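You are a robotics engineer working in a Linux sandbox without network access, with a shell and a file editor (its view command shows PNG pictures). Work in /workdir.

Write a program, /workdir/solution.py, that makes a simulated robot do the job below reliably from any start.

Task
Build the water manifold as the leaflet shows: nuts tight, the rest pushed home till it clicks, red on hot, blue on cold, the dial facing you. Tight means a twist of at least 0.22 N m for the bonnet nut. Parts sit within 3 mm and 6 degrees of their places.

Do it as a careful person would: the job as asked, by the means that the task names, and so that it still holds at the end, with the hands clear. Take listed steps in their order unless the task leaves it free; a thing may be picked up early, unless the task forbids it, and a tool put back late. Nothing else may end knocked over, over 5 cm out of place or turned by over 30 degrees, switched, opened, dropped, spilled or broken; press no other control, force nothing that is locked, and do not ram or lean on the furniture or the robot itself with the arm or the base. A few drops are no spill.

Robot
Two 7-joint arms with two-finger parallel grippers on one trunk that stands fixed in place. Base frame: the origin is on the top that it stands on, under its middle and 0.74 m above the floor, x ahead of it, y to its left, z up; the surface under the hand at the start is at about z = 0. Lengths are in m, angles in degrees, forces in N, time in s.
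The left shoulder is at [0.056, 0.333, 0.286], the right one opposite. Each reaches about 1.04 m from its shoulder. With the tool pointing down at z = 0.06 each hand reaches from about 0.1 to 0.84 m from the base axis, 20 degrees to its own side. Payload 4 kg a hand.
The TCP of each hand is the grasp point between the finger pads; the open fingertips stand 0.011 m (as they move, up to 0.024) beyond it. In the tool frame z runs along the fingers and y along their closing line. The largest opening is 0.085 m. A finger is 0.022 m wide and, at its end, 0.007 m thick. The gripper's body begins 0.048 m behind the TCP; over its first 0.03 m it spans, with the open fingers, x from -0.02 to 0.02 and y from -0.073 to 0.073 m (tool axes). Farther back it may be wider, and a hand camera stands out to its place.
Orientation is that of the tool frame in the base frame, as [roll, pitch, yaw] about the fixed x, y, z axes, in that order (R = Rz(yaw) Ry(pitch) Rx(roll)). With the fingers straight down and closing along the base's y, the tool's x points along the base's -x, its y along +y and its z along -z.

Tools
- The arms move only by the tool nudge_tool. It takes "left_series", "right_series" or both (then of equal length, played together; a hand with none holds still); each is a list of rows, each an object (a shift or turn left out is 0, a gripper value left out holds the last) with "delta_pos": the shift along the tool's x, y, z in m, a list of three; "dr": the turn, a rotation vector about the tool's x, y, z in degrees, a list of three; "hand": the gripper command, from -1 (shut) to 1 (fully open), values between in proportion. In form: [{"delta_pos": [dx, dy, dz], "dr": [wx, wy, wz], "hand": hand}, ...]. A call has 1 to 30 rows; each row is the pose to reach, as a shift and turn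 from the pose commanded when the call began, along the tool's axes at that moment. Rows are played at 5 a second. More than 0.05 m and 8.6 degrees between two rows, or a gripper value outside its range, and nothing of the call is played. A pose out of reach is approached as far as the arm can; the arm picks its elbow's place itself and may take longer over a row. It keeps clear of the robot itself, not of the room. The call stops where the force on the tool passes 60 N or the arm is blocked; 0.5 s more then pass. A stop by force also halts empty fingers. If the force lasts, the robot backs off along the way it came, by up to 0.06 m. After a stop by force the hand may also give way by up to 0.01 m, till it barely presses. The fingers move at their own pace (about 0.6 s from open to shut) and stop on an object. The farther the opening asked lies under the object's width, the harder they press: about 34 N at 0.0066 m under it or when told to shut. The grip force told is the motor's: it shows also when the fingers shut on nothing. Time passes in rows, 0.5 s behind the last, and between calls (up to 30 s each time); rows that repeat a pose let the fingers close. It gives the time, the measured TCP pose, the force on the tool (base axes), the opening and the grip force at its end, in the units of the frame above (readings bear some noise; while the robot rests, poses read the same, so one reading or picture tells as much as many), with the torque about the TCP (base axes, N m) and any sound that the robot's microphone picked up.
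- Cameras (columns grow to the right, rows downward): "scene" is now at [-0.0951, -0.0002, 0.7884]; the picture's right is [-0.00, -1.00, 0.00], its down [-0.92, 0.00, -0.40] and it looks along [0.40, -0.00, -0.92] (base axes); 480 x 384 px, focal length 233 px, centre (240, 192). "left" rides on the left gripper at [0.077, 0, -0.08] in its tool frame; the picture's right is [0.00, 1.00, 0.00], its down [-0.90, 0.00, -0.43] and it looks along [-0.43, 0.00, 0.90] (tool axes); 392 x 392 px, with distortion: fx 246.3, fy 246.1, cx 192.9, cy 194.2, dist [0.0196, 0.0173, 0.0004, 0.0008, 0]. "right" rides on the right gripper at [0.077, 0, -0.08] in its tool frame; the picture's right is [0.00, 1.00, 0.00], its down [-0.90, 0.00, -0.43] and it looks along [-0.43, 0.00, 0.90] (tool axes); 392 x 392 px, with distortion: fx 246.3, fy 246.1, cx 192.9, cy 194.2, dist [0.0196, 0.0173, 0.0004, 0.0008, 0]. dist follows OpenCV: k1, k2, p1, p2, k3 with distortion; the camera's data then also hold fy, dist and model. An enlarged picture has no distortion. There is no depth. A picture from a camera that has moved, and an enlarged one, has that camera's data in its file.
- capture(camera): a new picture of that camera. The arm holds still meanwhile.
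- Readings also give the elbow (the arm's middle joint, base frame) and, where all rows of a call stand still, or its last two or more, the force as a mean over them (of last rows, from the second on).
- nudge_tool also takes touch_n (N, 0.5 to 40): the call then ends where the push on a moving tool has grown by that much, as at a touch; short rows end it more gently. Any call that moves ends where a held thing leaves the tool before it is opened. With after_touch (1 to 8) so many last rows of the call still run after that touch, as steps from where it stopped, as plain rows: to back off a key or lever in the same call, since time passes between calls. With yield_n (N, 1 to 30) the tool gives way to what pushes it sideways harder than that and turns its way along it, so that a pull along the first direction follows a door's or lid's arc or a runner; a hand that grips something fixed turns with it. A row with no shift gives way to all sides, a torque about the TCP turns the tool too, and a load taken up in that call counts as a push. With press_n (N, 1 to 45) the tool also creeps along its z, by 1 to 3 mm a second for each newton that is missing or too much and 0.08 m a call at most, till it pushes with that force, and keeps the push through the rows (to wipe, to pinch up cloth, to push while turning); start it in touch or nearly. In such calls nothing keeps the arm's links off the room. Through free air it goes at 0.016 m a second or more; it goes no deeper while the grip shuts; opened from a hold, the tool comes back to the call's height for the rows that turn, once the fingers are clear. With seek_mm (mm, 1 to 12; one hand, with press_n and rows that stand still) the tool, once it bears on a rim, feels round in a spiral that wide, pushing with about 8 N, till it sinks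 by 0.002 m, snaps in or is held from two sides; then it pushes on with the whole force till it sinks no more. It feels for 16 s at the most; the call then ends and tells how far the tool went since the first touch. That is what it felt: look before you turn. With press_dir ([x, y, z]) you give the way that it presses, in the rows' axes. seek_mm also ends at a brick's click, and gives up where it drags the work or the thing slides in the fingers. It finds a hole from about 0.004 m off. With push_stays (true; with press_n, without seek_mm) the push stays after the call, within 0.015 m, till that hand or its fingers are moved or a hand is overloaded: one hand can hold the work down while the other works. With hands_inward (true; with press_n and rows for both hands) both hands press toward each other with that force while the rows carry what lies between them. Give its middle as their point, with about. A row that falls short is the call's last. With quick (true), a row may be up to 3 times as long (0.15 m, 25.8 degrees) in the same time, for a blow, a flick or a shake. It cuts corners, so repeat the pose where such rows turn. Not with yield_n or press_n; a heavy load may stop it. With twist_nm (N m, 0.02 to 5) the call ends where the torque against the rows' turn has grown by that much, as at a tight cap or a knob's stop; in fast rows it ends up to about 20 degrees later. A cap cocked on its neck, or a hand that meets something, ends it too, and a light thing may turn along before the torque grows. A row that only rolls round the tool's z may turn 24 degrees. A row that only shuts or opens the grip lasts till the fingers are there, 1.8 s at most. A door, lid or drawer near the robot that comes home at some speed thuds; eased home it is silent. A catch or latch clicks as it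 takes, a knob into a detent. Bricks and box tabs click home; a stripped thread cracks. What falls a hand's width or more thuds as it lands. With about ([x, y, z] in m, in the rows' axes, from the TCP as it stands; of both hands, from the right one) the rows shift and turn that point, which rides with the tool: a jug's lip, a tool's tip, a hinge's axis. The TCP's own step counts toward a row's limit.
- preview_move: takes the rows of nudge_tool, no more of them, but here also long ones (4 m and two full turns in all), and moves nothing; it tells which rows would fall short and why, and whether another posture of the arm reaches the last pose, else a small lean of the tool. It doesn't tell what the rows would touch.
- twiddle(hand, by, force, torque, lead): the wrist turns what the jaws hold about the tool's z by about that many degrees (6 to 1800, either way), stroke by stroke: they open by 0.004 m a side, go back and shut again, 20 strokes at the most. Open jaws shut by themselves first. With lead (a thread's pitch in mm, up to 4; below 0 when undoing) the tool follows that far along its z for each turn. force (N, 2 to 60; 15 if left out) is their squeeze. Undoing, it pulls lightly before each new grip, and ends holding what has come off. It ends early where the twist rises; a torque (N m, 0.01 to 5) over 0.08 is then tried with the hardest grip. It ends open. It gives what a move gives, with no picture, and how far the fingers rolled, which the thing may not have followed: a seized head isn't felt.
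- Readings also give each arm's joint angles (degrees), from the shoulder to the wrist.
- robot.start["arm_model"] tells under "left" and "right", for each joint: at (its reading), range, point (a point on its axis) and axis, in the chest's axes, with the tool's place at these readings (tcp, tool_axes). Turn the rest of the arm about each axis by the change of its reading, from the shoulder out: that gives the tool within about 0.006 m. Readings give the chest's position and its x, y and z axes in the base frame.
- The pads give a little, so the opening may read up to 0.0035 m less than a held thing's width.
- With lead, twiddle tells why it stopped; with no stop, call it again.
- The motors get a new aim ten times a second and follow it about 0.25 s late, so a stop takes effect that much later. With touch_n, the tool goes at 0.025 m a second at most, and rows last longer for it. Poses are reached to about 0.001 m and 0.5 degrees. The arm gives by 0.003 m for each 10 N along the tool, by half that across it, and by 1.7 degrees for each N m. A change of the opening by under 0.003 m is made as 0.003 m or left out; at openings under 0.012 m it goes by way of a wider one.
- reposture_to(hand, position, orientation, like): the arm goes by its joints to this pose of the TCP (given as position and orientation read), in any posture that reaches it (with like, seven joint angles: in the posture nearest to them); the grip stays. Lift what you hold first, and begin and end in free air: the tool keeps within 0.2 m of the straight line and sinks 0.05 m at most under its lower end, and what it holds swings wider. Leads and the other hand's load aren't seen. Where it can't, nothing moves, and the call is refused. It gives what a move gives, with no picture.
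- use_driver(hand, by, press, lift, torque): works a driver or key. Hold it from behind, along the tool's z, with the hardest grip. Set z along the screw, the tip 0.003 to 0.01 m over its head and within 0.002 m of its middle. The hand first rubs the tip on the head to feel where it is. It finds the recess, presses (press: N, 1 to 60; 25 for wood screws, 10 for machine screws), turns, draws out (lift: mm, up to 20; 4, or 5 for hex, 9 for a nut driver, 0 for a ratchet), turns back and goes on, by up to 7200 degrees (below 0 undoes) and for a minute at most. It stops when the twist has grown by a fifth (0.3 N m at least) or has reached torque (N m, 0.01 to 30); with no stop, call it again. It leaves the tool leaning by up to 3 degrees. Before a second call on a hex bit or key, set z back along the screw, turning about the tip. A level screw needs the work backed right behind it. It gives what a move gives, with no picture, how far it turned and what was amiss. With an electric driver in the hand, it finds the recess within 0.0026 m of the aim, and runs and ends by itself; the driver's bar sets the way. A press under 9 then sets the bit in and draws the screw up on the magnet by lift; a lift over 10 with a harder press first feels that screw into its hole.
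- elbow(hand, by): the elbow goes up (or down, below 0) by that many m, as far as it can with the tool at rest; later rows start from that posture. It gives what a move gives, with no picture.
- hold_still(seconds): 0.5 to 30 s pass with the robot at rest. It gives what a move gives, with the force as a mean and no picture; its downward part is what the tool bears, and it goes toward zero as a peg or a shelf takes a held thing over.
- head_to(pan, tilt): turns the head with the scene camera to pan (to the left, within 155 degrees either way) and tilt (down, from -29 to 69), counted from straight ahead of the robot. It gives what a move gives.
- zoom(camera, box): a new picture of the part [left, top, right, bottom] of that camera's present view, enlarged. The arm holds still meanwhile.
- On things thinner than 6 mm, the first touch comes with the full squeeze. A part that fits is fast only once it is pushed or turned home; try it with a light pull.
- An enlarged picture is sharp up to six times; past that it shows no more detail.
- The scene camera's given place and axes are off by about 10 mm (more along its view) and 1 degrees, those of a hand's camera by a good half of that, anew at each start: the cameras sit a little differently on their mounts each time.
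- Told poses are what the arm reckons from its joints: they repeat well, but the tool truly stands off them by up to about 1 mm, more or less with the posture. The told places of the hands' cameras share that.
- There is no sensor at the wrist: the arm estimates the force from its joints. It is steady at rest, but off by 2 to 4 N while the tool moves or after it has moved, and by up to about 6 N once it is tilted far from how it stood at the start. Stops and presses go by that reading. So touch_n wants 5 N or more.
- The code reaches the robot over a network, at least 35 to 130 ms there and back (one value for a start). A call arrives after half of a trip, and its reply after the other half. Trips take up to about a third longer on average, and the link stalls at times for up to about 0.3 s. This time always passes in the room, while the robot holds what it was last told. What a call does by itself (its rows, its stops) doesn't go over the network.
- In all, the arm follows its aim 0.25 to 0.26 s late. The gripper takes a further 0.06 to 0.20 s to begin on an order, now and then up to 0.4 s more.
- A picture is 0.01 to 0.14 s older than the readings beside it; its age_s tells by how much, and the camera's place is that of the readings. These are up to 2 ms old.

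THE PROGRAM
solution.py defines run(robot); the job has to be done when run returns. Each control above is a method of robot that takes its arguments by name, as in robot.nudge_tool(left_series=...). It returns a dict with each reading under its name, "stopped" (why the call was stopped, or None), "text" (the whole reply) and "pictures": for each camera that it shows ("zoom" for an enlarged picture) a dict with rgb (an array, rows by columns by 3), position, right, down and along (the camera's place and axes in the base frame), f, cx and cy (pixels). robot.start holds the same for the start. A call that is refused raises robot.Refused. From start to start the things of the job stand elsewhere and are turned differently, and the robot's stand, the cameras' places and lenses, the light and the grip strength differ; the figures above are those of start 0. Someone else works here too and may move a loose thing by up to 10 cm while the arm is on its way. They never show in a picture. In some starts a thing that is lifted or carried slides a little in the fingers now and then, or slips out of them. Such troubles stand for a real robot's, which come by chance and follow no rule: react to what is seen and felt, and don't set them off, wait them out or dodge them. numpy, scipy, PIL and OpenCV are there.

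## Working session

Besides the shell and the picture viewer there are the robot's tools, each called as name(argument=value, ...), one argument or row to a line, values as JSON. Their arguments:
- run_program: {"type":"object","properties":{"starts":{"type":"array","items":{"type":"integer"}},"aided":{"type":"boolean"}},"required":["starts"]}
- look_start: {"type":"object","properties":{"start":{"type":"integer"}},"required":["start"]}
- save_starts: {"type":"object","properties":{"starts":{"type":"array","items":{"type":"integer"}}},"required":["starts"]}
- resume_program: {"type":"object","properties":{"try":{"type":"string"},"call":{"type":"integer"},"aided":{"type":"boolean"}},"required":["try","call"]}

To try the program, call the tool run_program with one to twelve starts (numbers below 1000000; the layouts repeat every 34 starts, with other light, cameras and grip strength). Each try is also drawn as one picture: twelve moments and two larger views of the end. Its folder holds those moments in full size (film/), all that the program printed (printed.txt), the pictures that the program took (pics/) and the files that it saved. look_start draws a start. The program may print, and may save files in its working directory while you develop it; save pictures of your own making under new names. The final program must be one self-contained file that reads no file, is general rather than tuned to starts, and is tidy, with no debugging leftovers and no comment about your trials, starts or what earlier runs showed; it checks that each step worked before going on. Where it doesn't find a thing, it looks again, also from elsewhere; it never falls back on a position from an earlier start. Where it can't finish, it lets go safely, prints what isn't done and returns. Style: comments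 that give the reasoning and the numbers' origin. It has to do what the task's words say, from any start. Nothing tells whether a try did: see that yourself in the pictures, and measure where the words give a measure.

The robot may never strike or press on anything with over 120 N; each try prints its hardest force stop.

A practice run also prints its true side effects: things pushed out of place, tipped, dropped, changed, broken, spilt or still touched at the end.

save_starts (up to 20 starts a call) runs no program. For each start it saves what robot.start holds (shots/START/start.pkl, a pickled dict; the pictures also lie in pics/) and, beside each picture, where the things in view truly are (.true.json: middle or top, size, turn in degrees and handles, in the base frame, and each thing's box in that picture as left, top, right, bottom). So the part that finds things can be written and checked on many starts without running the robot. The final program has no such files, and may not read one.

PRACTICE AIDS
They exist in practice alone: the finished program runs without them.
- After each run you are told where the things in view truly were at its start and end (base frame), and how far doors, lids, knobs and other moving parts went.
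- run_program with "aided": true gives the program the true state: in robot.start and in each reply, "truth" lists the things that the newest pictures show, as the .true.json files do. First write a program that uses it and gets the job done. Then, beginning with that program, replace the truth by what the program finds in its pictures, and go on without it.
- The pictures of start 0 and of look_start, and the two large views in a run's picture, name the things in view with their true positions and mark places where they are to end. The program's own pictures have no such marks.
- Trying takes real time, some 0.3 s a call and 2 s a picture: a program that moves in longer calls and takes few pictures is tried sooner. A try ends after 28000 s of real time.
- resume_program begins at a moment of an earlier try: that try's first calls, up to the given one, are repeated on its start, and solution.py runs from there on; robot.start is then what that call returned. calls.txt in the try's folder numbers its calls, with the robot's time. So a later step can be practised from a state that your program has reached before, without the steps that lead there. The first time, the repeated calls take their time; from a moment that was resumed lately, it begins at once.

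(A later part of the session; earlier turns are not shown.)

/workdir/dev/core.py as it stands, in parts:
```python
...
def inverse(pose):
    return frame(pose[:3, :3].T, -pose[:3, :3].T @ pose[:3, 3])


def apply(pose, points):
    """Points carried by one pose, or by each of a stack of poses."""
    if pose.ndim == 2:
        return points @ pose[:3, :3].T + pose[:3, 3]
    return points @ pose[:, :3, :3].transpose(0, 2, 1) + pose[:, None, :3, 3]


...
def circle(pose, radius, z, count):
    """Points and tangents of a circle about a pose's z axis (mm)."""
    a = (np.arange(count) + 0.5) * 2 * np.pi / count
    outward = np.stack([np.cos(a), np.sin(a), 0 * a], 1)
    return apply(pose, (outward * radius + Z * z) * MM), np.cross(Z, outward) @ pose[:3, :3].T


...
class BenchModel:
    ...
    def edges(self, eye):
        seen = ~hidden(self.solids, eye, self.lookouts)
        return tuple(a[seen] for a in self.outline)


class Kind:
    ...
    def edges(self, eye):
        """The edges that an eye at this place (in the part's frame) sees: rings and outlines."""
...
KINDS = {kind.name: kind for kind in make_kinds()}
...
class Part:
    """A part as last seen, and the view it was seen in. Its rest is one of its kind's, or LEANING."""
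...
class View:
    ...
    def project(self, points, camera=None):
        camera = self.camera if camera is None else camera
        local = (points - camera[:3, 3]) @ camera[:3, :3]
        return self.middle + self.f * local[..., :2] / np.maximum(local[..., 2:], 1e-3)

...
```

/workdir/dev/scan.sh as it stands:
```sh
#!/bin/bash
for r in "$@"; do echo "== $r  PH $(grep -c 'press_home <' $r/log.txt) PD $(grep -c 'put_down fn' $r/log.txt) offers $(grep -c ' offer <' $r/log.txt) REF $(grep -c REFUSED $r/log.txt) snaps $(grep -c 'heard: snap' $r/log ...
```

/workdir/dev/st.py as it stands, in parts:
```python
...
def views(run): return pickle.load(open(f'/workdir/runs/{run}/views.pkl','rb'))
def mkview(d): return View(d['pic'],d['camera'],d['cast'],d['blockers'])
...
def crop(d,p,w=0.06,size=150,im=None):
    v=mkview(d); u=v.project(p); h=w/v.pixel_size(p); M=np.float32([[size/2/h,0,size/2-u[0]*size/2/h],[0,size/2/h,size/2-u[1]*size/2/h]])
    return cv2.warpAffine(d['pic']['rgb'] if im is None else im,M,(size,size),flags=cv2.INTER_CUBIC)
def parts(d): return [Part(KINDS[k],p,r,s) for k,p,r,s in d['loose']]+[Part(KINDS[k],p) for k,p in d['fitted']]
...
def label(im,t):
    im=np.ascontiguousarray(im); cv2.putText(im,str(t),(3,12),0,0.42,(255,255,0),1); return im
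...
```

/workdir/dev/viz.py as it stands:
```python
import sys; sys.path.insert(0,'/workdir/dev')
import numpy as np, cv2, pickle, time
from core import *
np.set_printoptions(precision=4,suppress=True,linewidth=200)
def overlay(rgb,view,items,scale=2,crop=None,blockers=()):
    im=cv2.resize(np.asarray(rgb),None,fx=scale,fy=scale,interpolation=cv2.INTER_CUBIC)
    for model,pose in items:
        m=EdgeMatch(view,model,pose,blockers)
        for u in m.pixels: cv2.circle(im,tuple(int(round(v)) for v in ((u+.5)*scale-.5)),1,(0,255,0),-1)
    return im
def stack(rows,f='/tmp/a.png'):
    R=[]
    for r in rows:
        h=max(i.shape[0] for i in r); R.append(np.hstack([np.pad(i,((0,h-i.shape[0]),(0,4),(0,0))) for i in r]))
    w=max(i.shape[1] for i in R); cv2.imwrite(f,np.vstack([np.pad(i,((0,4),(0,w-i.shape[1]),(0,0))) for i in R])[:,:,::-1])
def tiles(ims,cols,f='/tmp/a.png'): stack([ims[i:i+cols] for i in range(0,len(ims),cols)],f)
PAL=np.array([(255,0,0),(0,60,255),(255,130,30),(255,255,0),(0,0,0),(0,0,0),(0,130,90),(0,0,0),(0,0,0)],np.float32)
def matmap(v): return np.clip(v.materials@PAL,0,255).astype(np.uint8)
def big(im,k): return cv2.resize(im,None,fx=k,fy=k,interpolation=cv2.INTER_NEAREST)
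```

run_program(
  starts=[68,71,72,74,75,81,82,83,84],
)

```text
start 68: the program ran to its end; ended at 1482 s after 445 calls; force stops 0; side effects: none; picture: runs/029_start68/film.png
truly, at the start (base frame, m): valve cartridge middle [0.256, 0.127, 0.026], turned -137.0 degrees; valve cartridge middle [0.224, 0.18, 0.026], turned -85.0 degrees; valve cartridge middle [0.221, -0.384, 0.026], turned -142.0 degrees; valve cartridge middle [0.443, 0.058, 0.026], turned -55.0 degrees; bonnet nut middle [0.141, 0.294, 0.008], turned 175.0 degrees; red pipe stub middle [0.238, -0.157, 0.016], turned -90.0 degrees; bonnet nut middle [0.316, 0.431, 0.008], turned -137.0 degrees; red valve wheel middle [0.488, -0.412, 0.01], turned 21.0 degrees; red pipe stub middle [0.238, 0.249, 0.016], turned -90.0 degrees; bonnet nut middle [0.297, -0.294, 0.008], turned 116.0 degrees; blue valve wheel middle [0.476, 0.497, 0.01], turned -123.0 degrees; blue pipe stub middle [0.238, -0.201, 0.016], turned -90.0 degrees; bonnet nut middle [0.072, -0.241, 0.008], turned -100.0 degrees; blue valve wheel middle [0.284, -0.447, 0.01], turned -48.0 degrees; blue pipe stub middle [0.238, 0.293, 0.016], turned -90.0 degrees; hammer arrester middle [0.233, 0.429, 0.013], turned -47.0 degrees
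truly, at the end (base frame, m): valve cartridge middle [0.374, 0.18, 0.088], turned 119.0 degrees; bonnet nut middle [0.375, 0.113, 0.082], turned 7.0 degrees; red valve wheel middle [0.374, 0.18, 0.112], turned 111.0 degrees; red pipe stub middle [0.299, 0.113, 0.046], turned -90.0 degrees; bonnet nut middle [0.375, 0.18, 0.082], turned 128.0 degrees; red valve wheel middle [0.374, 0.113, 0.112], turned -114.0 degrees; red pipe stub middle [0.299, 0.18, 0.046], turned 90.0 degrees; bonnet nut middle [0.375, -0.09, 0.082], turned -50.0 degrees; blue valve wheel middle [0.375, -0.023, 0.112], turned 94.0 degrees; blue pipe stub middle [0.299, -0.09, 0.046], turned -90.0 degrees; blue valve wheel middle [0.376, -0.09, 0.112], turned -122.0 degrees; blue pipe stub middle [0.299, -0.023, 0.046], turned 90.0 degrees; hammer arrester middle [0.375, 0.245, 0.111], turned 52.0 degrees; hammer arrester middle [0.375, -0.155, 0.111], turned -62.0 degrees; pressure gauge middle [0.375, 0.042, 0.107], turned -90.0 degrees
The dial is 1.2 degrees from facing the front.
The manifold is built.
calls 445 clock 1482 real 856

start 71: the program ran to its end; ended at 1539 s after 487 calls; force stops 0; side effects: none; picture: runs/029_start71/film.png
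truly, at the start (base frame, m): valve cartridge middle [0.412, 0.476, 0.026], turned 22.0 degrees; valve cartridge middle [0.281, -0.421, 0.026], turned -84.0 degrees; valve cartridge middle [0.477, -0.122, 0.026], turned -113.0 degrees; bonnet nut middle [0.277, 0.32, 0.008], turned -163.0 degrees; red valve wheel middle [0.333, 0.475, 0.01], turned 14.0 degrees; red pipe stub middle [0.238, -0.207, 0.016], turned -90.0 degrees; bonnet nut middle [0.479, 0.094, 0.008], turned -81.0 degrees; red valve wheel middle [0.102, -0.22, 0.01], turned -50.0 degrees; red pipe stub middle [0.238, 0.199, 0.016], turned -90.0 degrees; bonnet nut middle [0.18, -0.411, 0.008], turned 156.0 degrees; blue valve wheel middle [0.258, 0.143, 0.01], turned -159.0 degrees; blue pipe stub middle [0.238, -0.251, 0.016], turned -90.0 degrees; bonnet nut middle [0.101, -0.09, 0.008], turned 43.0 degrees; blue valve wheel middle [0.406, -0.442, 0.01], turned 19.0 degrees; blue pipe stub middle [0.238, 0.243, 0.016], turned -90.0 degrees; hammer arrester middle [0.469, 0.242, 0.013], turned 58.0 degrees
truly, at the end (base frame, m): valve cartridge middle [0.375, 0.13, 0.088], turned -127.0 degrees; bonnet nut middle [0.375, 0.13, 0.082], turned 105.0 degrees; red valve wheel middle [0.375, 0.13, 0.112], turned -65.0 degrees; red pipe stub middle [0.299, 0.063, 0.046], turned 90.0 degrees; bonnet nut middle [0.375, 0.063, 0.082], turned 108.0 degrees; red valve wheel middle [0.375, 0.063, 0.112], turned 158.0 degrees; red pipe stub middle [0.299, 0.13, 0.046], turned -90.0 degrees; blue valve wheel middle [0.375, -0.073, 0.112], turned 51.0 degrees; blue pipe stub middle [0.299, -0.14, 0.046], turned -90.0 degrees; blue valve wheel middle [0.375, -0.14, 0.112], turned -120.0 degrees; blue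 pipe stub middle [0.299, -0.073, 0.046], turned -90.0 degrees; hammer arrester middle [0.375, 0.195, 0.111], turned 97.0 degrees; hammer arrester middle [0.375, -0.205, 0.111], turned -36.0 degrees; pressure gauge middle [0.375, -0.008, 0.107], turned -90.0 degrees
The dial is 0.0 degrees from facing the front.
The manifold is built.
calls 487 clock 1539 real 868

start 72: the program ran to its end; ended at 1633 s after 515 calls; force stops 0; side effects: none; picture: runs/029_start72/film.png
truly, at the start (base frame, m): valve cartridge middle [0.114, 0.231, 0.026], turned 179.0 degrees; valve cartridge middle [0.204, 0.063, 0.026], turned 148.0 degrees; valve cartridge middle [0.699, -0.19, 0.026], turned -153.0 degrees; valve cartridge middle [0.577, -0.299, 0.026], turned -18.0 degrees; bonnet nut middle [0.158, -0.129, 0.008], turned -45.0 degrees; red valve wheel middle [-0.042, 0.105, 0.01], turned -32.0 degrees; red pipe stub middle [0.421, -0.367, 0.016], turned -45.0 degrees; bonnet nut middle [0.27, 0.21, 0.008], turned -150.0 degrees; red valve wheel middle [0.453, -0.542, 0.01], turned 100.0 degrees; red pipe stub middle [0.134, -0.08, 0.016], turned -45.0 degrees; bonnet nut middle [0.568, -0.21, 0.008], turned 19.0 degrees; blue valve wheel middle [0.071, 0.075, 0.01], turned -45.0 degrees; blue pipe stub middle [0.452, -0.398, 0.016], turned -45.0 degrees; bonnet nut middle [0.214, -0.302, 0.008], turned -122.0 degrees; blue valve wheel middle [0.708, -0.29, 0.01], turned 128.0 degrees; blue pipe stub middle [0.103, -0.049, 0.016], turned -45.0 degrees
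truly, at the end (base frame, m): valve cartridge middle [0.279, -0.032, 0.088], turned -154.0 degrees; valve cartridge middle [0.47, -0.223, 0.088], turned 42.0 degrees; valve cartridge middle [0.423, -0.175, 0.088], turned -171.0 degrees; bonnet nut middle [0.327, -0.079, 0.082], turned -63.0 degrees; red valve wheel middle [0.279, -0.032, 0.112], turned -174.0 degrees; red pipe stub middle [0.273, -0.133, 0.046], turned 135.0 degrees; bonnet nut middle [0.279, -0.032, 0.082], turned 42.0 degrees; red valve wheel middle [0.327, -0.079, 0.112], turned -44.0 degrees; red pipe stub middle [0.226, -0.086, 0.046], turned 135.0 degrees; bonnet nut middle [0.47, -0.223, 0.082], turned -148.0 degrees; blue valve wheel middle [0.423, -0.175, 0.112], turned -105.0 degrees; blue pipe stub middle [0.416, -0.276, 0.046], turned 135.0 degrees; bonnet nut middle [0.423, -0.175, 0.082], turned -64.0 degrees; blue valve wheel middle [0.47, -0.223, 0.112], turned -9.0 degrees; blue pipe stub middle [0.369, -0.229, 0.046], turned 135.0 degrees; hammer arrester middle [0.233, 0.014, 0.111], turned 37.0 degrees
The dial is 0.2 degrees from facing the front.
The manifold is built.
calls 515 clock 1632 real 956

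start 74: the program ran to its end; ended at 1591 s after 506 calls; force stops 0; side effects: none; picture: runs/029_start74/film.png
truly, at the start (base frame, m): valve cartridge middle [0.221, 0.202, 0.026], turned -138.0 degrees; valve cartridge middle [0.515, 0.262, 0.026], turned -83.0 degrees; valve cartridge middle [0.511, -0.312, 0.026], turned -128.0 degrees; valve cartridge middle [0.108, -0.236, 0.026], turned 80.0 degrees; bonnet nut middle [0.049, 0.189, 0.008], turned -139.0 degrees; red pipe stub middle [0.238, -0.157, 0.016], turned -90.0 degrees; bonnet nut middle [0.398, 0.535, 0.008], turned 128.0 degrees; red valve wheel middle [0.355, -0.423, 0.01], turned -47.0 degrees; red pipe stub middle [0.238, 0.249, 0.016], turned -90.0 degrees; bonnet nut middle [0.268, 0.036, 0.008], turned -24.0 degrees; blue pipe stub middle [0.238, -0.201, 0.016], turned -90.0 degrees; bonnet nut middle [0.181, -0.274, 0.008], turned 176.0 degrees; blue valve wheel middle [0.349, -0.221, 0.01], turned -104.0 degrees; blue pipe stub middle [0.238, 0.293, 0.016], turned -90.0 degrees; hammer arrester middle [0.508, 0.342, 0.013], turned 45.0 degrees; hammer arrester middle [0.47, -0.398, 0.013], turned 114.0 degrees
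truly, at the end (base frame, m): valve cartridge middle [0.375, 0.18, 0.088], turned 142.0 degrees; bonnet nut middle [0.375, 0.113, 0.082], turned -158.0 degrees; red valve wheel middle [0.375, 0.18, 0.112], turned -129.0 degrees; red pipe stub middle [0.299, 0.113, 0.046], turned -90.0 degrees; bonnet nut middle [0.375, 0.18, 0.082], turned -39.0 degrees; red valve wheel middle [0.375, 0.114, 0.112], turned 165.0 degrees; red pipe stub middle [0.299, 0.18, 0.046], turned -90.0 degrees; bonnet nut middle [0.375, -0.023, 0.082], turned 170.0 degrees; blue valve wheel middle [0.375, -0.023, 0.112], turned -8.0 degrees; blue pipe stub middle [0.299, -0.09, 0.046], turned 90.0 degrees; bonnet nut middle [0.375, -0.09, 0.082], turned -3.0 degrees; blue valve wheel middle [0.375, -0.089, 0.112], turned -175.0 degrees; blue pipe stub middle [0.299, -0.023, 0.046], turned 90.0 degrees; hammer arrester middle [0.375, 0.245, 0.111], turned 97.0 degrees; hammer arrester middle [0.375, -0.155, 0.111], turned 158.0 degrees; pressure gauge middle [0.375, 0.042, 0.107], turned -90.0 degrees
The dial is 1.4 degrees from facing the front.
The manifold is built.
calls 506 clock 1591 real 911

start 75: the program ran to its end; ended at 1747 s after 554 calls; force stops 0; side effects: none; picture: runs/029_start75/film.png
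truly, at the start (base frame, m): valve cartridge middle [0.44, 0.134, 0.026], turned -103.0 degrees; valve cartridge middle [0.445, 0.056, 0.026], turned -117.0 degrees; valve cartridge middle [0.315, -0.546, 0.026], turned 144.0 degrees; bonnet nut middle [0.485, 0.373, 0.008], turned 90.0 degrees; red valve wheel middle [0.166, 0.374, 0.01], turned -139.0 degrees; red pipe stub middle [0.238, -0.257, 0.016], turned -90.0 degrees; bonnet nut middle [0.128, 0.237, 0.008], turned -119.0 degrees; red valve wheel middle [0.246, -0.052, 0.01], turned -172.0 degrees; red pipe stub middle [0.238, 0.149, 0.016], turned -90.0 degrees; bonnet nut middle [0.222, -0.409, 0.008], turned 88.0 degrees; blue valve wheel middle [0.171, 0.071, 0.01], turned 20.0 degrees; blue pipe stub middle [0.238, -0.301, 0.016], turned -90.0 degrees; bonnet nut middle [0.314, -0.487, 0.008], turned -29.0 degrees; blue valve wheel middle [0.006, -0.203, 0.01], turned -105.0 degrees; blue pipe stub middle [0.238, 0.193, 0.016], turned -90.0 degrees; hammer arrester middle [0.606, 0.258, 0.013], turned 25.0 degrees
truly, at the end (base frame, m): valve cartridge middle [0.375, 0.08, 0.088], turned 111.0 degrees; bonnet nut middle [0.375, 0.08, 0.082], turned -81.0 degrees; red valve wheel middle [0.375, 0.08, 0.112], turned 68.0 degrees; red pipe stub middle [0.299, 0.013, 0.046], turned 90.0 degrees; bonnet nut middle [0.375, 0.013, 0.082], turned 72.0 degrees; red valve wheel middle [0.375, 0.013, 0.112], turned 46.0 degrees; red pipe stub middle [0.299, 0.08, 0.046], turned 90.0 degrees; bonnet nut middle [0.375, -0.123, 0.082], turned -5.0 degrees; blue valve wheel middle [0.374, -0.123, 0.112], turned -125.0 degrees; blue pipe stub middle [0.299, -0.19, 0.046], turned 90.0 degrees; bonnet nut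 middle [0.375, -0.19, 0.082], turned -124.0 degrees; blue valve wheel middle [0.376, -0.19, 0.112], turned -93.0 degrees; blue pipe stub middle [0.299, -0.123, 0.046], turned -90.0 degrees; hammer arrester middle [0.375, 0.145, 0.111], turned 9.0 degrees; hammer arrester middle [0.375, -0.255, 0.111], turned 127.0 degrees; pressure gauge middle [0.375, -0.058, 0.107], turned -90.0 degrees
The dial is 0.1 degrees from facing the front.
The manifold is built.
calls 554 clock 1747 real 973

start 81: the program ran to its end; ended at 1556 s after 458 calls; force stops 0; side effects: none; picture: runs/029_start81/film.png
truly, at the start (base frame, m): valve cartridge middle [0.508, 0.368, 0.026], turned -35.0 degrees; valve cartridge middle [0.385, -0.276, 0.026], turned -42.0 degrees; bonnet nut middle [0.107, 0.123, 0.008], turned 113.0 degrees; red valve wheel middle [0.022, 0.438, 0.01], turned -76.0 degrees; red pipe stub middle [0.188, -0.207, 0.016], turned -90.0 degrees; bonnet nut middle [0.183, 0.08, 0.008], turned -150.0 degrees; red valve wheel middle [0.412, -0.159, 0.01], turned -143.0 degrees; red pipe stub middle [0.188, 0.199, 0.016], turned -90.0 degrees; blue valve wheel middle [0.398, 0.438, 0.01], turned 162.0 degrees; blue pipe stub middle [0.188, -0.251, 0.016], turned -90.0 degrees; bonnet nut middle [0.279, -0.456, 0.008], turned 3.0 degrees; blue valve wheel middle [0.242, -0.296, 0.01], turned -92.0 degrees; blue pipe stub middle [0.188, 0.243, 0.016], turned -90.0 degrees; hammer arrester middle [0.429, 0.052, 0.013], turned 98.0 degrees; hammer arrester middle [0.429, -0.076, 0.013], turned -79.0 degrees; pressure gauge middle [0.546, -0.326, 0.011], turned -168.0 degrees
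truly, at the end (base frame, m): valve cartridge middle [0.325, 0.13, 0.088], turned 178.0 degrees; red valve wheel middle [0.325, 0.13, 0.112], turned -143.0 degrees; red pipe stub middle [0.249, 0.063, 0.046], turned -90.0 degrees; red valve wheel middle [0.325, 0.064, 0.112], turned 72.0 degrees; red pipe stub middle [0.249, 0.13, 0.046], turned -90.0 degrees; bonnet nut middle [0.325, -0.073, 0.082], turned -112.0 degrees; blue valve wheel middle [0.325, -0.073, 0.112], turned -2.0 degrees; blue pipe stub middle [0.249, -0.14, 0.046], turned 90.0 degrees; bonnet nut middle [0.325, -0.14, 0.082], turned -92.0 degrees; blue valve wheel middle [0.325, -0.139, 0.112], turned -160.0 degrees; blue pipe stub middle [0.249, -0.073, 0.046], turned 90.0 degrees; hammer arrester middle [0.325, 0.195, 0.111], turned 98.0 degrees; hammer arrester middle [0.325, -0.205, 0.111], turned -48.0 degrees; pressure gauge middle [0.325, -0.008, 0.107], turned -90.0 degrees
The dial is 0.2 degrees from facing the front.
The manifold is built.
calls 458 clock 1556 real 929

start 82: the program ran to its end; ended at 1444 s after 451 calls; force stops 0; side effects: none; picture: runs/029_start82/film.png
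truly, at the start (base frame, m): valve cartridge middle [0.201, 0.043, 0.026], turned -68.0 degrees; valve cartridge middle [0.622, 0.156, 0.026], turned 53.0 degrees; valve cartridge middle [0.229, -0.613, 0.026], turned 21.0 degrees; valve cartridge middle [0.508, -0.16, 0.026], turned 73.0 degrees; bonnet nut middle [0.458, -0.094, 0.008], turned -78.0 degrees; red valve wheel middle [0.055, 0.223, 0.01], turned 48.0 degrees; red pipe stub middle [0.238, -0.307, 0.016], turned -90.0 degrees; bonnet nut middle [0.263, 0.046, 0.008], turned 109.0 degrees; red valve wheel middle [0.401, -0.611, 0.01], turned 82.0 degrees; red pipe stub middle [0.238, 0.099, 0.016], turned -90.0 degrees; bonnet nut middle [0.279, -0.442, 0.008], turned -176.0 degrees; blue valve wheel middle [0.253, 0.218, 0.01], turned -69.0 degrees; blue pipe stub middle [0.238, -0.351, 0.016], turned -90.0 degrees; bonnet nut middle [0.498, -0.495, 0.008], turned -109.0 degrees; blue pipe stub middle [0.238, 0.143, 0.016], turned -90.0 degrees; hammer arrester middle [0.184, -0.089, 0.013], turned 103.0 degrees
truly, at the end (base frame, m): valve cartridge middle [0.375, 0.029, 0.088], turned -98.0 degrees; valve cartridge middle [0.375, -0.174, 0.088], turned -74.0 degrees; bonnet nut middle [0.375, -0.037, 0.082], turned 113.0 degrees; red valve wheel middle [0.375, 0.029, 0.112], turned -99.0 degrees; red pipe stub middle [0.299, -0.037, 0.046], turned 90.0 degrees; bonnet nut middle [0.375, 0.03, 0.082], turned -60.0 degrees; red valve wheel middle [0.375, -0.037, 0.112], turned -76.0 degrees; red pipe stub middle [0.299, 0.03, 0.046], turned 90.0 degrees; bonnet nut middle [0.375, -0.173, 0.082], turned -163.0 degrees; blue valve wheel middle [0.375, -0.174, 0.112], turned 150.0 degrees;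 blue pipe stub middle [0.299, -0.24, 0.046], turned 90.0 degrees; bonnet nut middle [0.375, -0.24, 0.082], turned -19.0 degrees; blue valve wheel middle [0.375, -0.24, 0.112], turned -24.0 degrees; blue pipe stub middle [0.299, -0.173, 0.046], turned 90.0 degrees; hammer arrester middle [0.375, 0.095, 0.111], turned 98.0 degrees; hammer arrester middle [0.375, -0.305, 0.111], turned -111.0 degrees
The dial is 0.3 degrees from facing the front.
The manifold is built.
calls 451 clock 1444 real 839

start 83: the program ran to its end; ended at 1563 s after 528 calls; force stops 0; side effects: none; picture: runs/029_start83/film.png
truly, at the start (base frame, m): valve cartridge middle [0.452, 0.335, 0.026], turned 128.0 degrees; valve cartridge middle [0.474, -0.115, 0.026], turned 64.0 degrees; valve cartridge middle [0.293, -0.634, 0.026], turned 63.0 degrees; bonnet nut middle [0.634, 0.107, 0.008], turned 78.0 degrees; red valve wheel middle [0.151, 0.265, 0.01], turned 17.0 degrees; red pipe stub middle [0.238, -0.357, 0.016], turned -90.0 degrees; bonnet nut middle [0.221, -0.002, 0.008], turned -89.0 degrees; red valve wheel middle [0.241, -0.302, 0.01], turned -128.0 degrees; red pipe stub middle [0.238, 0.049, 0.016], turned -90.0 degrees; bonnet nut middle [0.127, -0.071, 0.008], turned -29.0 degrees; blue valve wheel middle [0.207, -0.12, 0.01], turned 120.0 degrees; blue pipe stub middle [0.238, -0.401, 0.016], turned -90.0 degrees; bonnet nut middle [0.525, -0.468, 0.008], turned -26.0 degrees; blue valve wheel middle [0.406, -0.592, 0.01], turned 175.0 degrees; blue pipe stub middle [0.238, 0.093, 0.016], turned -90.0 degrees; hammer arrester middle [0.391, 0.296, 0.013], turned -118.0 degrees
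truly, at the end (base frame, m): valve cartridge middle [0.375, -0.02, 0.088], turned -22.0 degrees; valve cartridge middle [0.374, -0.223, 0.088], turned -82.0 degrees; bonnet nut middle [0.375, -0.02, 0.082], turned -89.0 degrees; red valve wheel middle [0.375, -0.02, 0.112], turned -132.0 degrees; red pipe stub middle [0.299, -0.087, 0.046], turned 90.0 degrees; bonnet nut middle [0.375, -0.087, 0.082], turned 177.0 degrees; red valve wheel middle [0.375, -0.087, 0.112], turned 165.0 degrees; red pipe stub middle [0.299, -0.02, 0.046], turned 90.0 degrees; blue valve wheel middle [0.374, -0.223, 0.112], turned -26.0 degrees; blue pipe stub middle [0.299, -0.29, 0.046], turned -90.0 degrees; blue valve wheel middle [0.375, -0.29, 0.112], turned -135.0 degrees; blue pipe stub middle [0.299, -0.223, 0.046], turned 90.0 degrees; hammer arrester middle [0.375, 0.045, 0.111], turned 95.0 degrees; hammer arrester middle [0.375, -0.355, 0.111], turned -84.0 degrees; pressure gauge middle [0.375, -0.158, 0.107], turned -90.0 degrees
The dial is 0.9 degrees from facing the front.
The manifold is built.
calls 528 clock 1563 real 935

start 84: the program ran to its end; ended at 1552 s after 483 calls; force stops 0; side effects: none; picture: runs/029_start84/film.png
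truly, at the start (base frame, m): valve cartridge middle [0.065, 0.244, 0.026], turned -162.0 degrees; valve cartridge middle [0.225, -0.334, 0.01], turned 156.0 degrees; valve cartridge middle [0.326, -0.175, 0.026], turned -138.0 degrees; bonnet nut middle [0.303, 0.452, 0.008], turned -39.0 degrees; red valve wheel middle [0.25, 0.191, 0.01], turned 107.0 degrees; red pipe stub middle [0.238, -0.057, 0.016], turned -90.0 degrees; bonnet nut middle [0.269, 0.27, 0.008], turned 154.0 degrees; red valve wheel middle [0.174, 0.076, 0.01], turned 62.0 degrees; red pipe stub middle [0.238, 0.349, 0.016], turned -90.0 degrees; bonnet nut middle [0.464, 0.038, 0.008], turned 36.0 degrees; blue valve wheel middle [0.47, 0.226, 0.01], turned -70.0 degrees; blue pipe stub middle [0.238, -0.101, 0.016], turned -90.0 degrees; bonnet nut middle [0.095, 0.069, 0.008], turned -110.0 degrees; blue valve wheel middle [0.126, -0.082, 0.01], turned -2.0 degrees; blue pipe stub middle [0.238, 0.393, 0.016], turned -90.0 degrees; hammer arrester middle [0.361, 0.648, 0.013], turned 166.0 degrees
truly, at the end (base frame, m): valve cartridge middle [0.375, 0.01, 0.088], turned -41.0 degrees; bonnet nut middle [0.375, 0.28, 0.082], turned -135.0 degrees; red valve wheel middle [0.375, 0.28, 0.112], turned -169.0 degrees; red pipe stub middle [0.299, 0.213, 0.046], turned 90.0 degrees; bonnet nut middle [0.375, 0.213, 0.082], turned -131.0 degrees; red valve wheel middle [0.375, 0.214, 0.112], turned -128.0 degrees; red pipe stub middle [0.299, 0.28, 0.046], turned -90.0 degrees; bonnet nut middle [0.375, 0.01, 0.082], turned -131.0 degrees; blue valve wheel middle [0.375, 0.077, 0.112], turned 130.0 degrees; blue pipe stub middle [0.299, 0.01, 0.046], turned -90.0 degrees; bonnet nut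 middle [0.375, 0.077, 0.082], turned 153.0 degrees; blue valve wheel middle [0.375, 0.01, 0.112], turned -68.0 degrees; blue pipe stub middle [0.299, 0.077, 0.046], turned 90.0 degrees; hammer arrester middle [0.375, 0.345, 0.111], turned 127.0 degrees; hammer arrester middle [0.375, -0.055, 0.111], turned -38.0 degrees; pressure gauge middle [0.375, 0.142, 0.107], turned -90.0 degrees
The dial is 0.2 degrees from facing the front.
The manifold is built.
calls 483 clock 1552 real 861
```

```bash
cd /workdir; dev/scan.sh runs/029_*
```

```text
== runs/029_start68  PH 1 PD 1 offers 19 REF 0 snaps 11 nuts 720 383 720 354 720 363 720 365  
979: 444   1476   854    PRINT The dial is 1.2 degrees from facing the front.
== runs/029_start71  PH 2 PD 2 offers 23 REF 0 snaps 11 nuts 720 375 720 369 720 381 720 365  
363: 165    618   429  PRINT Setback: the left arm was stopped: stopped (left hand): the held thing left the tool; the commanded pose is now the measu
364: 165    618   429  PRINT Setback: a bonnet nut slipped out of the fingers.
549: 244    969   595  PRINT Setback: the fingers did not get hold of a red valve wheel.
703: 304   1104   660  PRINT Setback: the red pipe stub has shifted in the fingers, and is to be taken anew.
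== runs/029_start72  PH 2 PD 3 offers 25 REF 0 snaps 11 nuts 720 364 720 383 720 364 720 370  
430: 198    712   497  PRINT Setback: the fingers did not get hold of a bonnet nut.
682: 298   1097   690  PRINT Setback: the blue valve wheel has shifted in the fingers, and is to be taken anew.
== runs/029_start74  PH 3 PD 1 offers 19 REF 0 snaps 11 nuts 720 378 720 354 720 380 720 370  
307: 150    461   341  PRINT Setback: a bonnet nut slipped out of the fingers.
436: 208    774   502  PRINT Setback: the fingers did not get hold of a bonnet nut.
971: 446   1425   813  PRINT Setback: the fingers did not get hold of a pressure gauge.
987: 454   1449   827  PRINT Setback: the fingers did not get hold of a pressure gauge.
1086: 504   1585   910    PRINT The dial is 1.4 degrees from facing the front.
== runs/029_start75  PH 5 PD 3 offers 22 REF 0 snaps 11 nuts 720 368 720 360 720 366 720 359  
85:  62    168   214  PRINT Setback: a valve cartridge slipped out of the fingers.
761: 352   1267   750  PRINT Setback: the red pipe stub has shifted in the fingers, and is to be taken anew.
986: 442   1465   839  PRINT Setback: the left arm was stopped: stopped (left hand): the held thing left the tool; the commanded pose is now the measu
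987: 442   1465   839  PRINT Setback: a hammer arrester slipped out of the fingers.
== runs/029_start81  PH 2 PD 0 offers 19 REF 1 snaps 11 nuts 720 342 720 373 720 366 720 370  
927: 426   1486   898  PRINT Setback: the fingers did not get hold of a pressure gauge.
== runs/029_start82  PH 2 PD 2 offers 20 REF 0 snaps 11 nuts 720 350 720 354 720 380 720 369  
597: 261   1000   621  PRINT Setback: the blue valve wheel has shifted in the fingers, and is to be taken anew.
== runs/029_start83  PH 6 PD 2 offers 28 REF 0 snaps 11 nuts 720 373 720 365 720 373 720 363  
344: 156    584   422  PRINT Setback: the fingers did not get hold of a bonnet nut.
1117: 469   1432   865  PRINT Setback: the pressure gauge at y = -3 mm did not find its seat.
== runs/029_start84  PH 5 PD 2 offers 20 REF 0 snaps 11 nuts 720 342 720 381 720 368 720 375  
823: 368   1290   743  PRINT Setback: the blue pipe stub has shifted in the fingers, and is to be taken anew.
```

View /workdir/runs/029_start72/film.png

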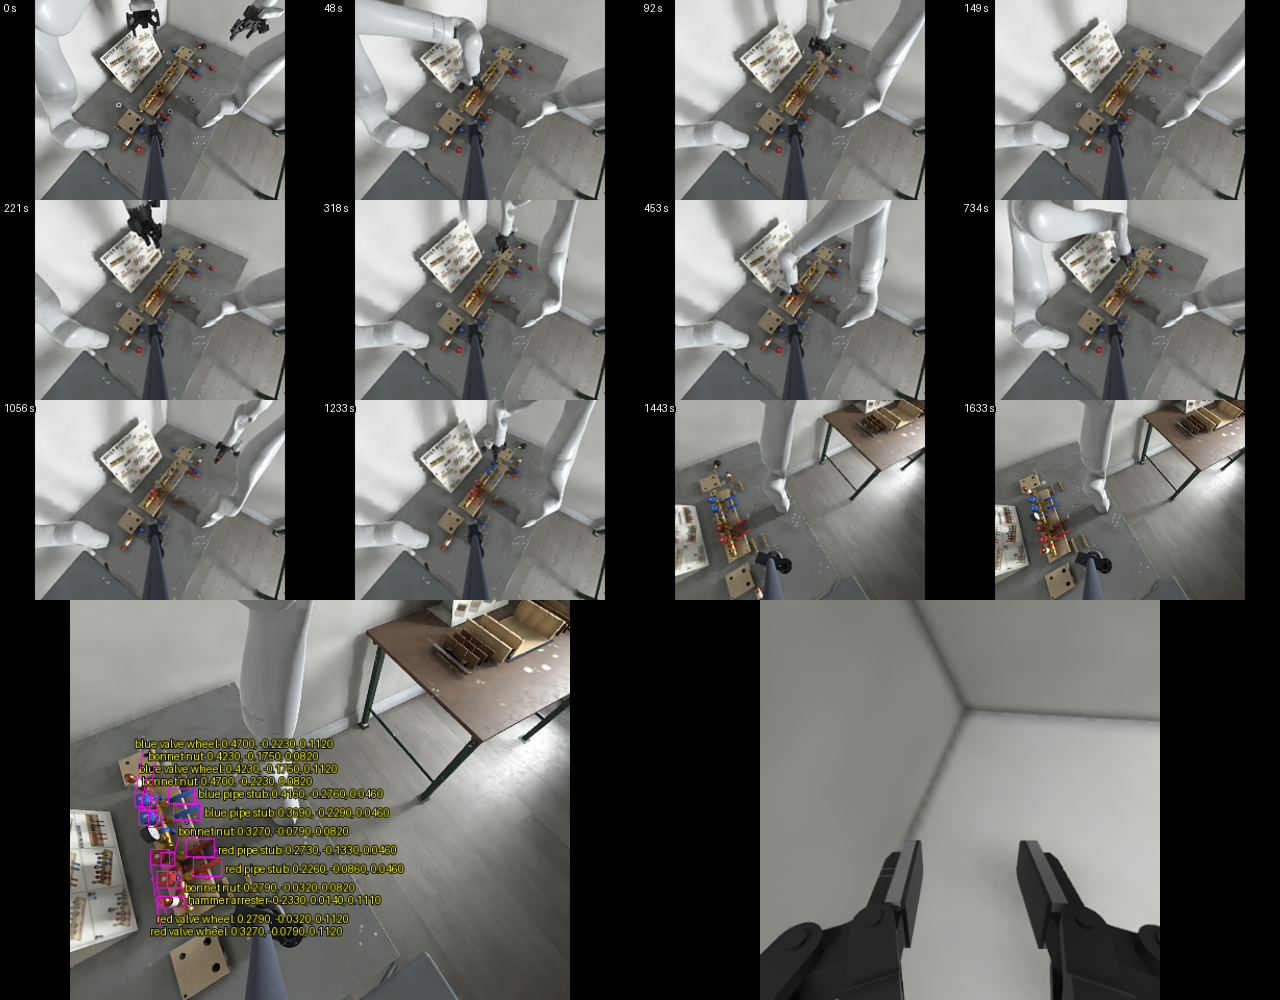

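```bash
cd /workdir && f(){ echo "-- $1"; awk -v a=$2 -v b=$3 '$1>=a && $1<=b' runs/029_start$1/log.txt | grep "pick Plan\|nudge\|=still\|PRINT\|=next_move" | cut -c1-175 | sed 's/^ *\([0-9]*\) *[0-9]* *[0-9]* */\1 /; s/  */ /g'; }; f 71 236 244; f 72 191 198; f 74 200 208; f 74 439 456; f 81 418 426; f 83 149 156
```

```text
-- 71
237 . nudge l n2 p[-253.9 -204.6 94.8] gap 44.6 f[1.1 0.1 1.3]
238 =still_there True 
239 . nudge l n3 p[-255.2 -204.5 94.6] gap 55.4 f[0.8 0.3 1.2]
240 . nudge l n16 {'touch_n': 8} p[-270.2 -213.8 27.8] gap 55.4 f[-0.3 0.7 1.1]
241 . nudge l n2 p[-270.2 -213.9 28. ] gap 0.0 f[-0.2 0.1 1.2]
242 . nudge l n2 p[-270.2 -213.9 27.9] gap 56.2 f[-0.2 0.3 1.2]
243 . nudge l n6 p[-254.7 -205.1 94.9] gap 56.2 f[-0.6 0.7 0.9]
244 PRINT Setback: the fingers did not get hold of a red valve wheel.
244 =next_move (Plan(0.6 left <red valve wheel upright [-237.4 -265.7 9.5] s0.90> w40 tilt 15/15), <wheel@68>) 
244 pick Plan(0.6 left <red valve wheel upright [-237.4 -265.7 9.5] s0.90> w40 tilt 15/15)
-- 72
192 =still_there True 
193 . nudge l n3 p[-215.5 -9.3 95.3] gap 54.1 f[ 1. 0.1 -0.4]
194 . nudge l n17 {'touch_n': 8} p[-233.1 -9.3 27.8] gap 54.1 f[-0.7 1.3 2.2]
195 . nudge l n2 p[-233. -9.3 27.9] gap 0.0 f[-0.8 1.2 2.3]
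196 . nudge l n2 p[-233. -9.3 27.8] gap 54.1 f[-0.8 1.2 2.2]
197 . nudge l n6 p[-214.9 -9.4 95. ] gap 54.1 f[-0.6 1.1 0.8]
198 PRINT Setback: the fingers did not get hold of a bonnet nut.
198 =next_move (Plan(0.6 left <bonnet nut upright [-271.4 32.7 7.5] s0.79> w38 tilt 15/15), <nut@-68>) 
198 pick Plan(0.6 left <bonnet nut upright [-271.4 32.7 7.5] s0.79> w38 tilt 15/15)
-- 74
202 =still_there True 
203 . nudge l n3 p[-175.2 -308.4 94.6] gap 55.2 f[ 0.1 0.4 -0.7]
204 . nudge l n16 {'touch_n': 8} p[-191.1 -317.7 28. ] gap 55.2 f[-0.4 0.1 -0.3]
205 . nudge l n2 p[-191.1 -317.7 28.1] gap 0.0 f[-0.3 0. -0.2]
206 . nudge l n2 p[-191.1 -317.8 28. ] gap 54.0 f[-0.4 0.1 -0.1]
207 . nudge l n6 p[-175.4 -308.7 95.1] gap 54.0 f[-0.8 -0.5 -1.2]
208 PRINT Setback: the fingers did not get hold of a bonnet nut.
-- 74
440 . nudge l n2 p[-180.9 -374.7 93.6] gap 54.3 f[ 0.7 -0.5 -0.7]
441 =still_there True 
442 . nudge l n3 p[-182.4 -375.4 93.4] gap 65.5 f[ 0.3 -0.6 -1.1]
443 . nudge l n16 {'touch_n': 8} p[-190.1 -389. 40.8] gap 65.5 f[-1.7 0.8 0.3] stopped in row 14 (left hand)
444 . nudge l n2 p[-190. -389.2 40.4] gap 65.5 f[-1.1 0.6 1.2]
445 . nudge l n5 p[-182.1 -375.3 91.9] gap 65.5 f[-0.2 -0.4 0.1]
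446 PRINT Setback: the fingers did not get hold of a pressure gauge.
446 =next_move (Plan(0.9 left <pressure gauge face down [-179.7 -398.2 11. ] s0.73> w50 tilt 30/30), None) 
446 pick Plan(0.9 left <pressure gauge face down [-179.7 -398.2 11. ] s0.73> w50 tilt 30/30)
449 =still_there True 
450 . nudge l n3 p[-175.8 -353.5 87. ] gap 65.5 f[-0.4 -1.2 -1.4]
451 . nudge l n17 {'touch_n': 8} p[-189.7 -384.1 38. ] gap 65.5 f[-0.6 -1.3 -0.4] stopped in row 15 (left hand)
452 . nudge l n2 p[-189.3 -383.9 37.9] gap 65.5 f[-0.1 -1.5 -0.5]
453 . nudge l n5 p[-175.8 -354.7 86.6] gap 65.5 f[-1.2 -0.4 -1.6]
454 PRINT Setback: the fingers did not get hold of a pressure gauge.
454 =next_move (Plan(1.5 left <pressure gauge face down [-179.6 -401.2 11. ] s0.66> w50 tilt 30/30), None) 
454 pick Plan(1.5 left <pressure gauge face down [-179.6 -401.2 11. ] s0.66> w50 tilt 30/30)
456 =still_there True 
-- 81
419 . nudge r n2 p[ 216.7 -302.4 93.2] gap 54.4 f[1.8 0.7 0.7]
420 =still_there True 
421 . nudge r n3 p[ 217.7 -302.5 94.2] gap 66.4 f[ 1. -0.1 0.8]
422 . nudge r n17 {'touch_n': 8} p[ 218.5 -302.3 23.6] gap 66.4 f[-0.4 1.3 0.6]
423 . nudge r n2 p[ 218.6 -302.3 23.9] gap 0.0 f[0.1 1.8 1.1]
424 . nudge r n2 p[ 218.9 -302.3 23.9] gap 65.5 f[ 0.8 0.5 -0. ]
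425 . nudge r n6 p[ 217.9 -302.2 93.8] gap 65.5 f[ 1.7 0.8 -1.1]
426 PRINT Setback: the fingers did not get hold of a pressure gauge.
-- 83
150 =still_there True 
151 . nudge l n3 p[-232.3 68.7 95.3] gap 55.4 f[ 1.1 -1.7 0.4]
152 . nudge l n17 {'touch_n': 8} p[-245.5 81.7 26.6] gap 55.4 f[-0.9 -1.8 1.4]
153 . nudge l n2 p[-245.4 81.6 26.7] gap 0.0 f[-0.8 -1.8 1.5]
154 . nudge l n2 p[-245.5 81.6 26.7] gap 54.2 f[-0.8 -1.8 1.5]
155 . nudge l n6 p[-232.1 68.5 95.3] gap 54.2 f[-0.3 -0.3 -0.9]
156 PRINT Setback: the fingers did not get hold of a bonnet nut.
156 =next_move (Plan(0.9 left <bonnet nut upright [-332.1 44.8 7.5] s0.83> w38 tilt 0/0), <nut@-68>) 
156 pick Plan(0.9 left <bonnet nut upright [-332.1 44.8 7.5] s0.83> w38 tilt 0/0)
```

```bash
cd /workdir && cat >> dev/st.py <<'E'
def overlay(d,ps,colour=(0,255,0),im=None):
    im=d['pic']['rgb'].copy() if im is None else im; v=mkview(d)
    for q in ps:
        for u in v.project(apply(q.pose,q.kind.edges(apply(inverse(q.pose),v.eye))[0])): cv2.circle(im,tuple(map(int,u)),0,colour,-1)
    return im
E
dev/py <<'E'
V=views('029_start74')['views']; ims=[]
for i,d in enumerate(V):
    if 438<=d['n']<=462:
        g=[p for p in parts(V[i+1]) if p.kind.family=='gauge'] or g
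        ims.append(label(crop(d,g[0].centre,0.075,300,overlay(d,g)),f"{d['n']} {d['tag']}"))
tiles(ims[:8],4)
E
awk '$1>=425 && $1<=480' runs/029_start83/log.txt | grep "pick Plan\|nudge.*touch\|PRINT\|like\|local_shift .\|=hold\|judge" | cut -c1-175 | sed 's/^ *\([0-9]*\) *[0-9]* *[0-9]* */\1 /; s/  */ /g' | awk 'NR<16 || /nudge|PRINT|pick/' | head -50
```

```text
428 like moved [-0. -0. 0.] turned 0.0 score 0.67
428 like moved [-0.2 -0. 0.5] turned 0.8 score 0.81
428 like moved [-0.6 -0. -0.4] turned 0.9 score 0.82
428 local_shift view list44
428 =local_shift [ 0.3 -0.5 0. ] 
429 . nudge r n5 {'touch_n': 8} p[ -1.3 -4.4 154.1] gap 49.5 f[ 1.7 0.6 -0.5]
430 . nudge r n15 {'touch_n': 10} p[ -1. -4.5 151.5] gap 49.5 f[ 1. -1.5 0.5] stopped in row 6 (right hand)
432 like moved [-0. -0. 0.] turned 0.0 score 0.75
432 like moved [-0.1 -0. 0.4] turned 0.3 score 0.81
432 like moved [-0.7 0. -0.4] turned 0.2 score 0.81
432 local_shift view list44
432 =local_shift [ 0.3 -0.5 0.1] 
433 . nudge r n5 {'touch_n': 8} p[ -3.1 -3.6 153.3] gap 49.5 f[ 1.3 0. -1.3]
434 . nudge r n15 {'touch_n': 10} p[ -2.5 -3.1 151.3] gap 49.5 f[ 1.3 -1. -1.4] stopped in row 7 (right hand)
437 like moved [-0. -0. 0.] turned 0.0 score 0.75
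438 . nudge r n5 {'touch_n': 8} p[ 1.1 -3.7 153.3] gap 49.5 f[ 0. 0.2 -1.4]
439 . nudge r n15 {'touch_n': 10} p[ 1. -3.3 151. ] gap 49.5 f[ 0.4 -0.1 0.3] stopped in row 6 (right hand)
443 . nudge r n5 {'touch_n': 8} p[ -1.7 -5.8 153.8] gap 49.5 f[ 1.5 1.3 -1.2]
444 . nudge r n15 {'touch_n': 10} p[ -1.2 -5.5 151.2] gap 49.5 f[ 1.3 0. -0.1] stopped in row 6 (right hand)
448 . nudge r n5 {'touch_n': 8} p[ -1.6 -1.6 153.9] gap 49.5 f[ 0.3 2.1 -2.8]
449 . nudge r n15 {'touch_n': 10} p[ -1. -1. 150.9] gap 49.5 f[1.2 0. 0.1] stopped in row 7 (right hand)
452 . nudge r n5 {'touch_n': 8} p[ -4.4 -5.8 153.9] gap 49.5 f[ 0.8 -1. -1.7]
453 . nudge r n15 {'touch_n': 10} p[ -4.2 -5.6 151.1] gap 49.1 f[-0.1 -0.4 -1.2] stopped in row 6 (right hand)
457 . nudge r n5 {'touch_n': 8} p[ 1.8 -0.9 153.8] gap 49.1 f[ 0.8 0.8 -1.1]
458 . nudge r n15 {'touch_n': 10} p[ 1.8 -0.8 149.9] gap 49.1 f[ 1.6 0.8 -0.8] stopped in row 8 (right hand)
462 . nudge r n5 {'touch_n': 8} p[ 1.5 -6. 153.4] gap 49.1 f[ 0.2 0.5 -1.5]
463 . nudge r n15 {'touch_n': 10} p[ 1.7 -5.5 150.9] gap 49.1 f[-0. 1.7 0.1] stopped in row 6 (right hand)
467 . nudge r n5 {'touch_n': 8} p[ -3.5 -1.2 153.5] gap 49.1 f[-0.1 -0.1 -1.8]
468 . nudge r n15 {'touch_n': 10} p[ -3.2 -1.2 150.7] gap 49.1 f[ 1.4 0.2 -0.9] stopped in row 7 (right hand)
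469 PRINT Setback: the pressure gauge at y = -3 mm did not find its seat.
473 . nudge r n15 {'touch_n': 8} p[-259.9 240.1 76.4] gap 49.1 f[ 0.8 -0.4 0. ]
474 . nudge r n9 {'touch_n': 8} p[-259.7 240.2 69.7] gap 49.1 f[ 2.1 0.1 -2.3]
477 pick Plan(0.0 right <pressure gauge face up [-236.2 255.6 11. ] s0.72> w50 tilt 0/0)
```

View /tmp/a.png

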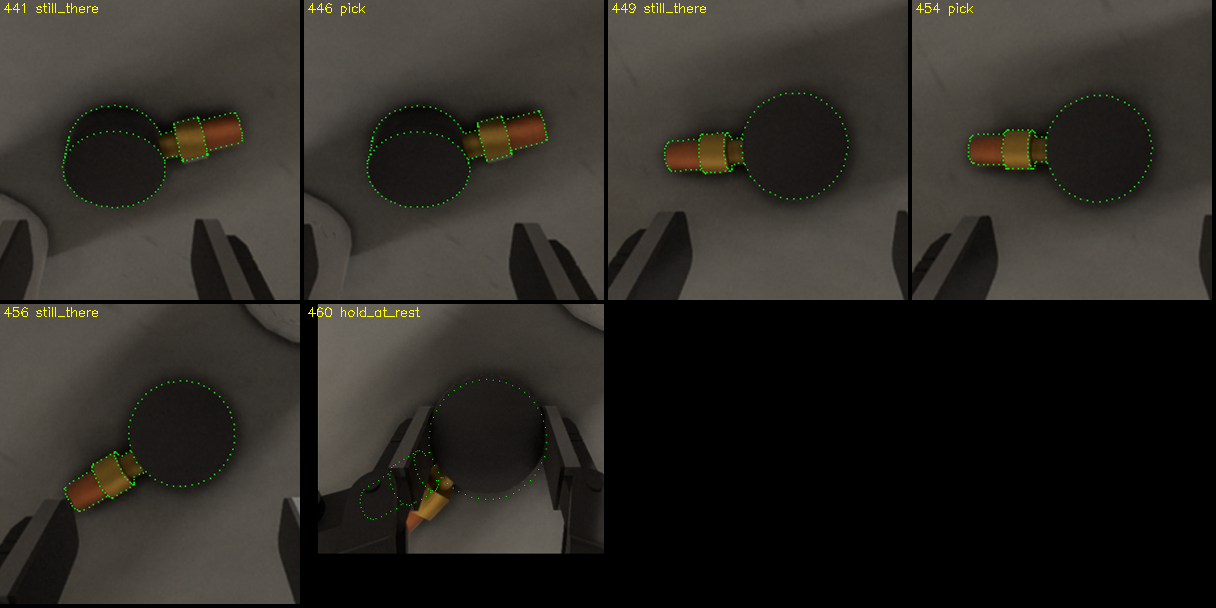

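```bash
cd /workdir && awk '$1>=400 && $1<=428' runs/029_start83/log.txt | grep "pick Plan\|nudge\|PRINT\|=hold\|judge\|=carry" | cut -c1-175 | sed 's/^ *\([0-9]*\) *[0-9]* *[0-9]* */\1 /; s/  */ /g' | tail -12; dev/py <<'E'
V=views('029_start83')['views']; ims=[]
for i,d in enumerate(V):
    if 410<=d['n']<=437 and d['tag'] in('hold_at_rest','measure_hold','still_there') or 478<=d['n']<=495:
        if d['held']: g=[Part(KINDS[d['held'][0]],d['tool']@d['held'][1])]
        elif d['tag']=='hold_at_rest': g=[Part(KINDS[V[i+1]['held'][0]],d['tool']@V[i+1]['held'][1])]
        else: g=[p for p in parts(V[i+1]) if p.kind.family=='gauge']
        if g and g[0].kind.family=='gauge': ims.append(label(crop(d,g[0].centre,0.065,300,overlay(d,g)),f"{d['n']} {d['tag']}"))
tiles(ims[:8],4)
E
```

```text
413 . nudge r n15 {'touch_n': 20} p[ -9.2 -218.4 121.4] gap 25.7 f[ 4.9 -2. -1.5] heard: snap stopped in row 11 (right hand)
414 . nudge r n2 p[ -10.3 -217. 121.7] gap 34.7 f[ 1.7 -0.2 1.8]
415 . nudge r n8 p[ -44.8 -275.8 138.3] gap 34.7 f[ 3.4 0.1 -0.3]
415 pick Plan(1.3 right <pressure gauge upright [ 13.7 -278.7 43.4] s0.66> w50 tilt 15/15)
418 . nudge r n2 p[ 11.3 -297.7 138.4] gap 55.0 f[ 1.2 -1.1 -0.4]
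420 . nudge r n3 p[ 12.5 -297. 139.4] gap 65.5 f[ 1.1 -1.2 -0.7]
421 . nudge r n17 {'touch_n': 8} p[ 14.9 -279.1 70.9] gap 65.5 f[ 1.9 -0.6 -0.8]
422 . nudge r n2 p[ 15. -279.2 71.1] gap 49.5 f[ 1.7 -0.5 -1.1]
423 judge settle pressure gauge moved [-0.2 0.3 0. ] turned [ 0. 0. -0.2] score 0.60 seen 1.00
423 =hold_at_rest Held([[-16.6 0. 69.1] z[0.26, -0.01, -0.97]] n56 True) 
424 . nudge r n6 p[ 12.6 -297.4 151.3] gap 49.5 f[ 1.7 0.5 -1.1]
428 =carry ([[ 0. -3. 63.6] z[0.0, 0.0, 1.0]], view) 
```

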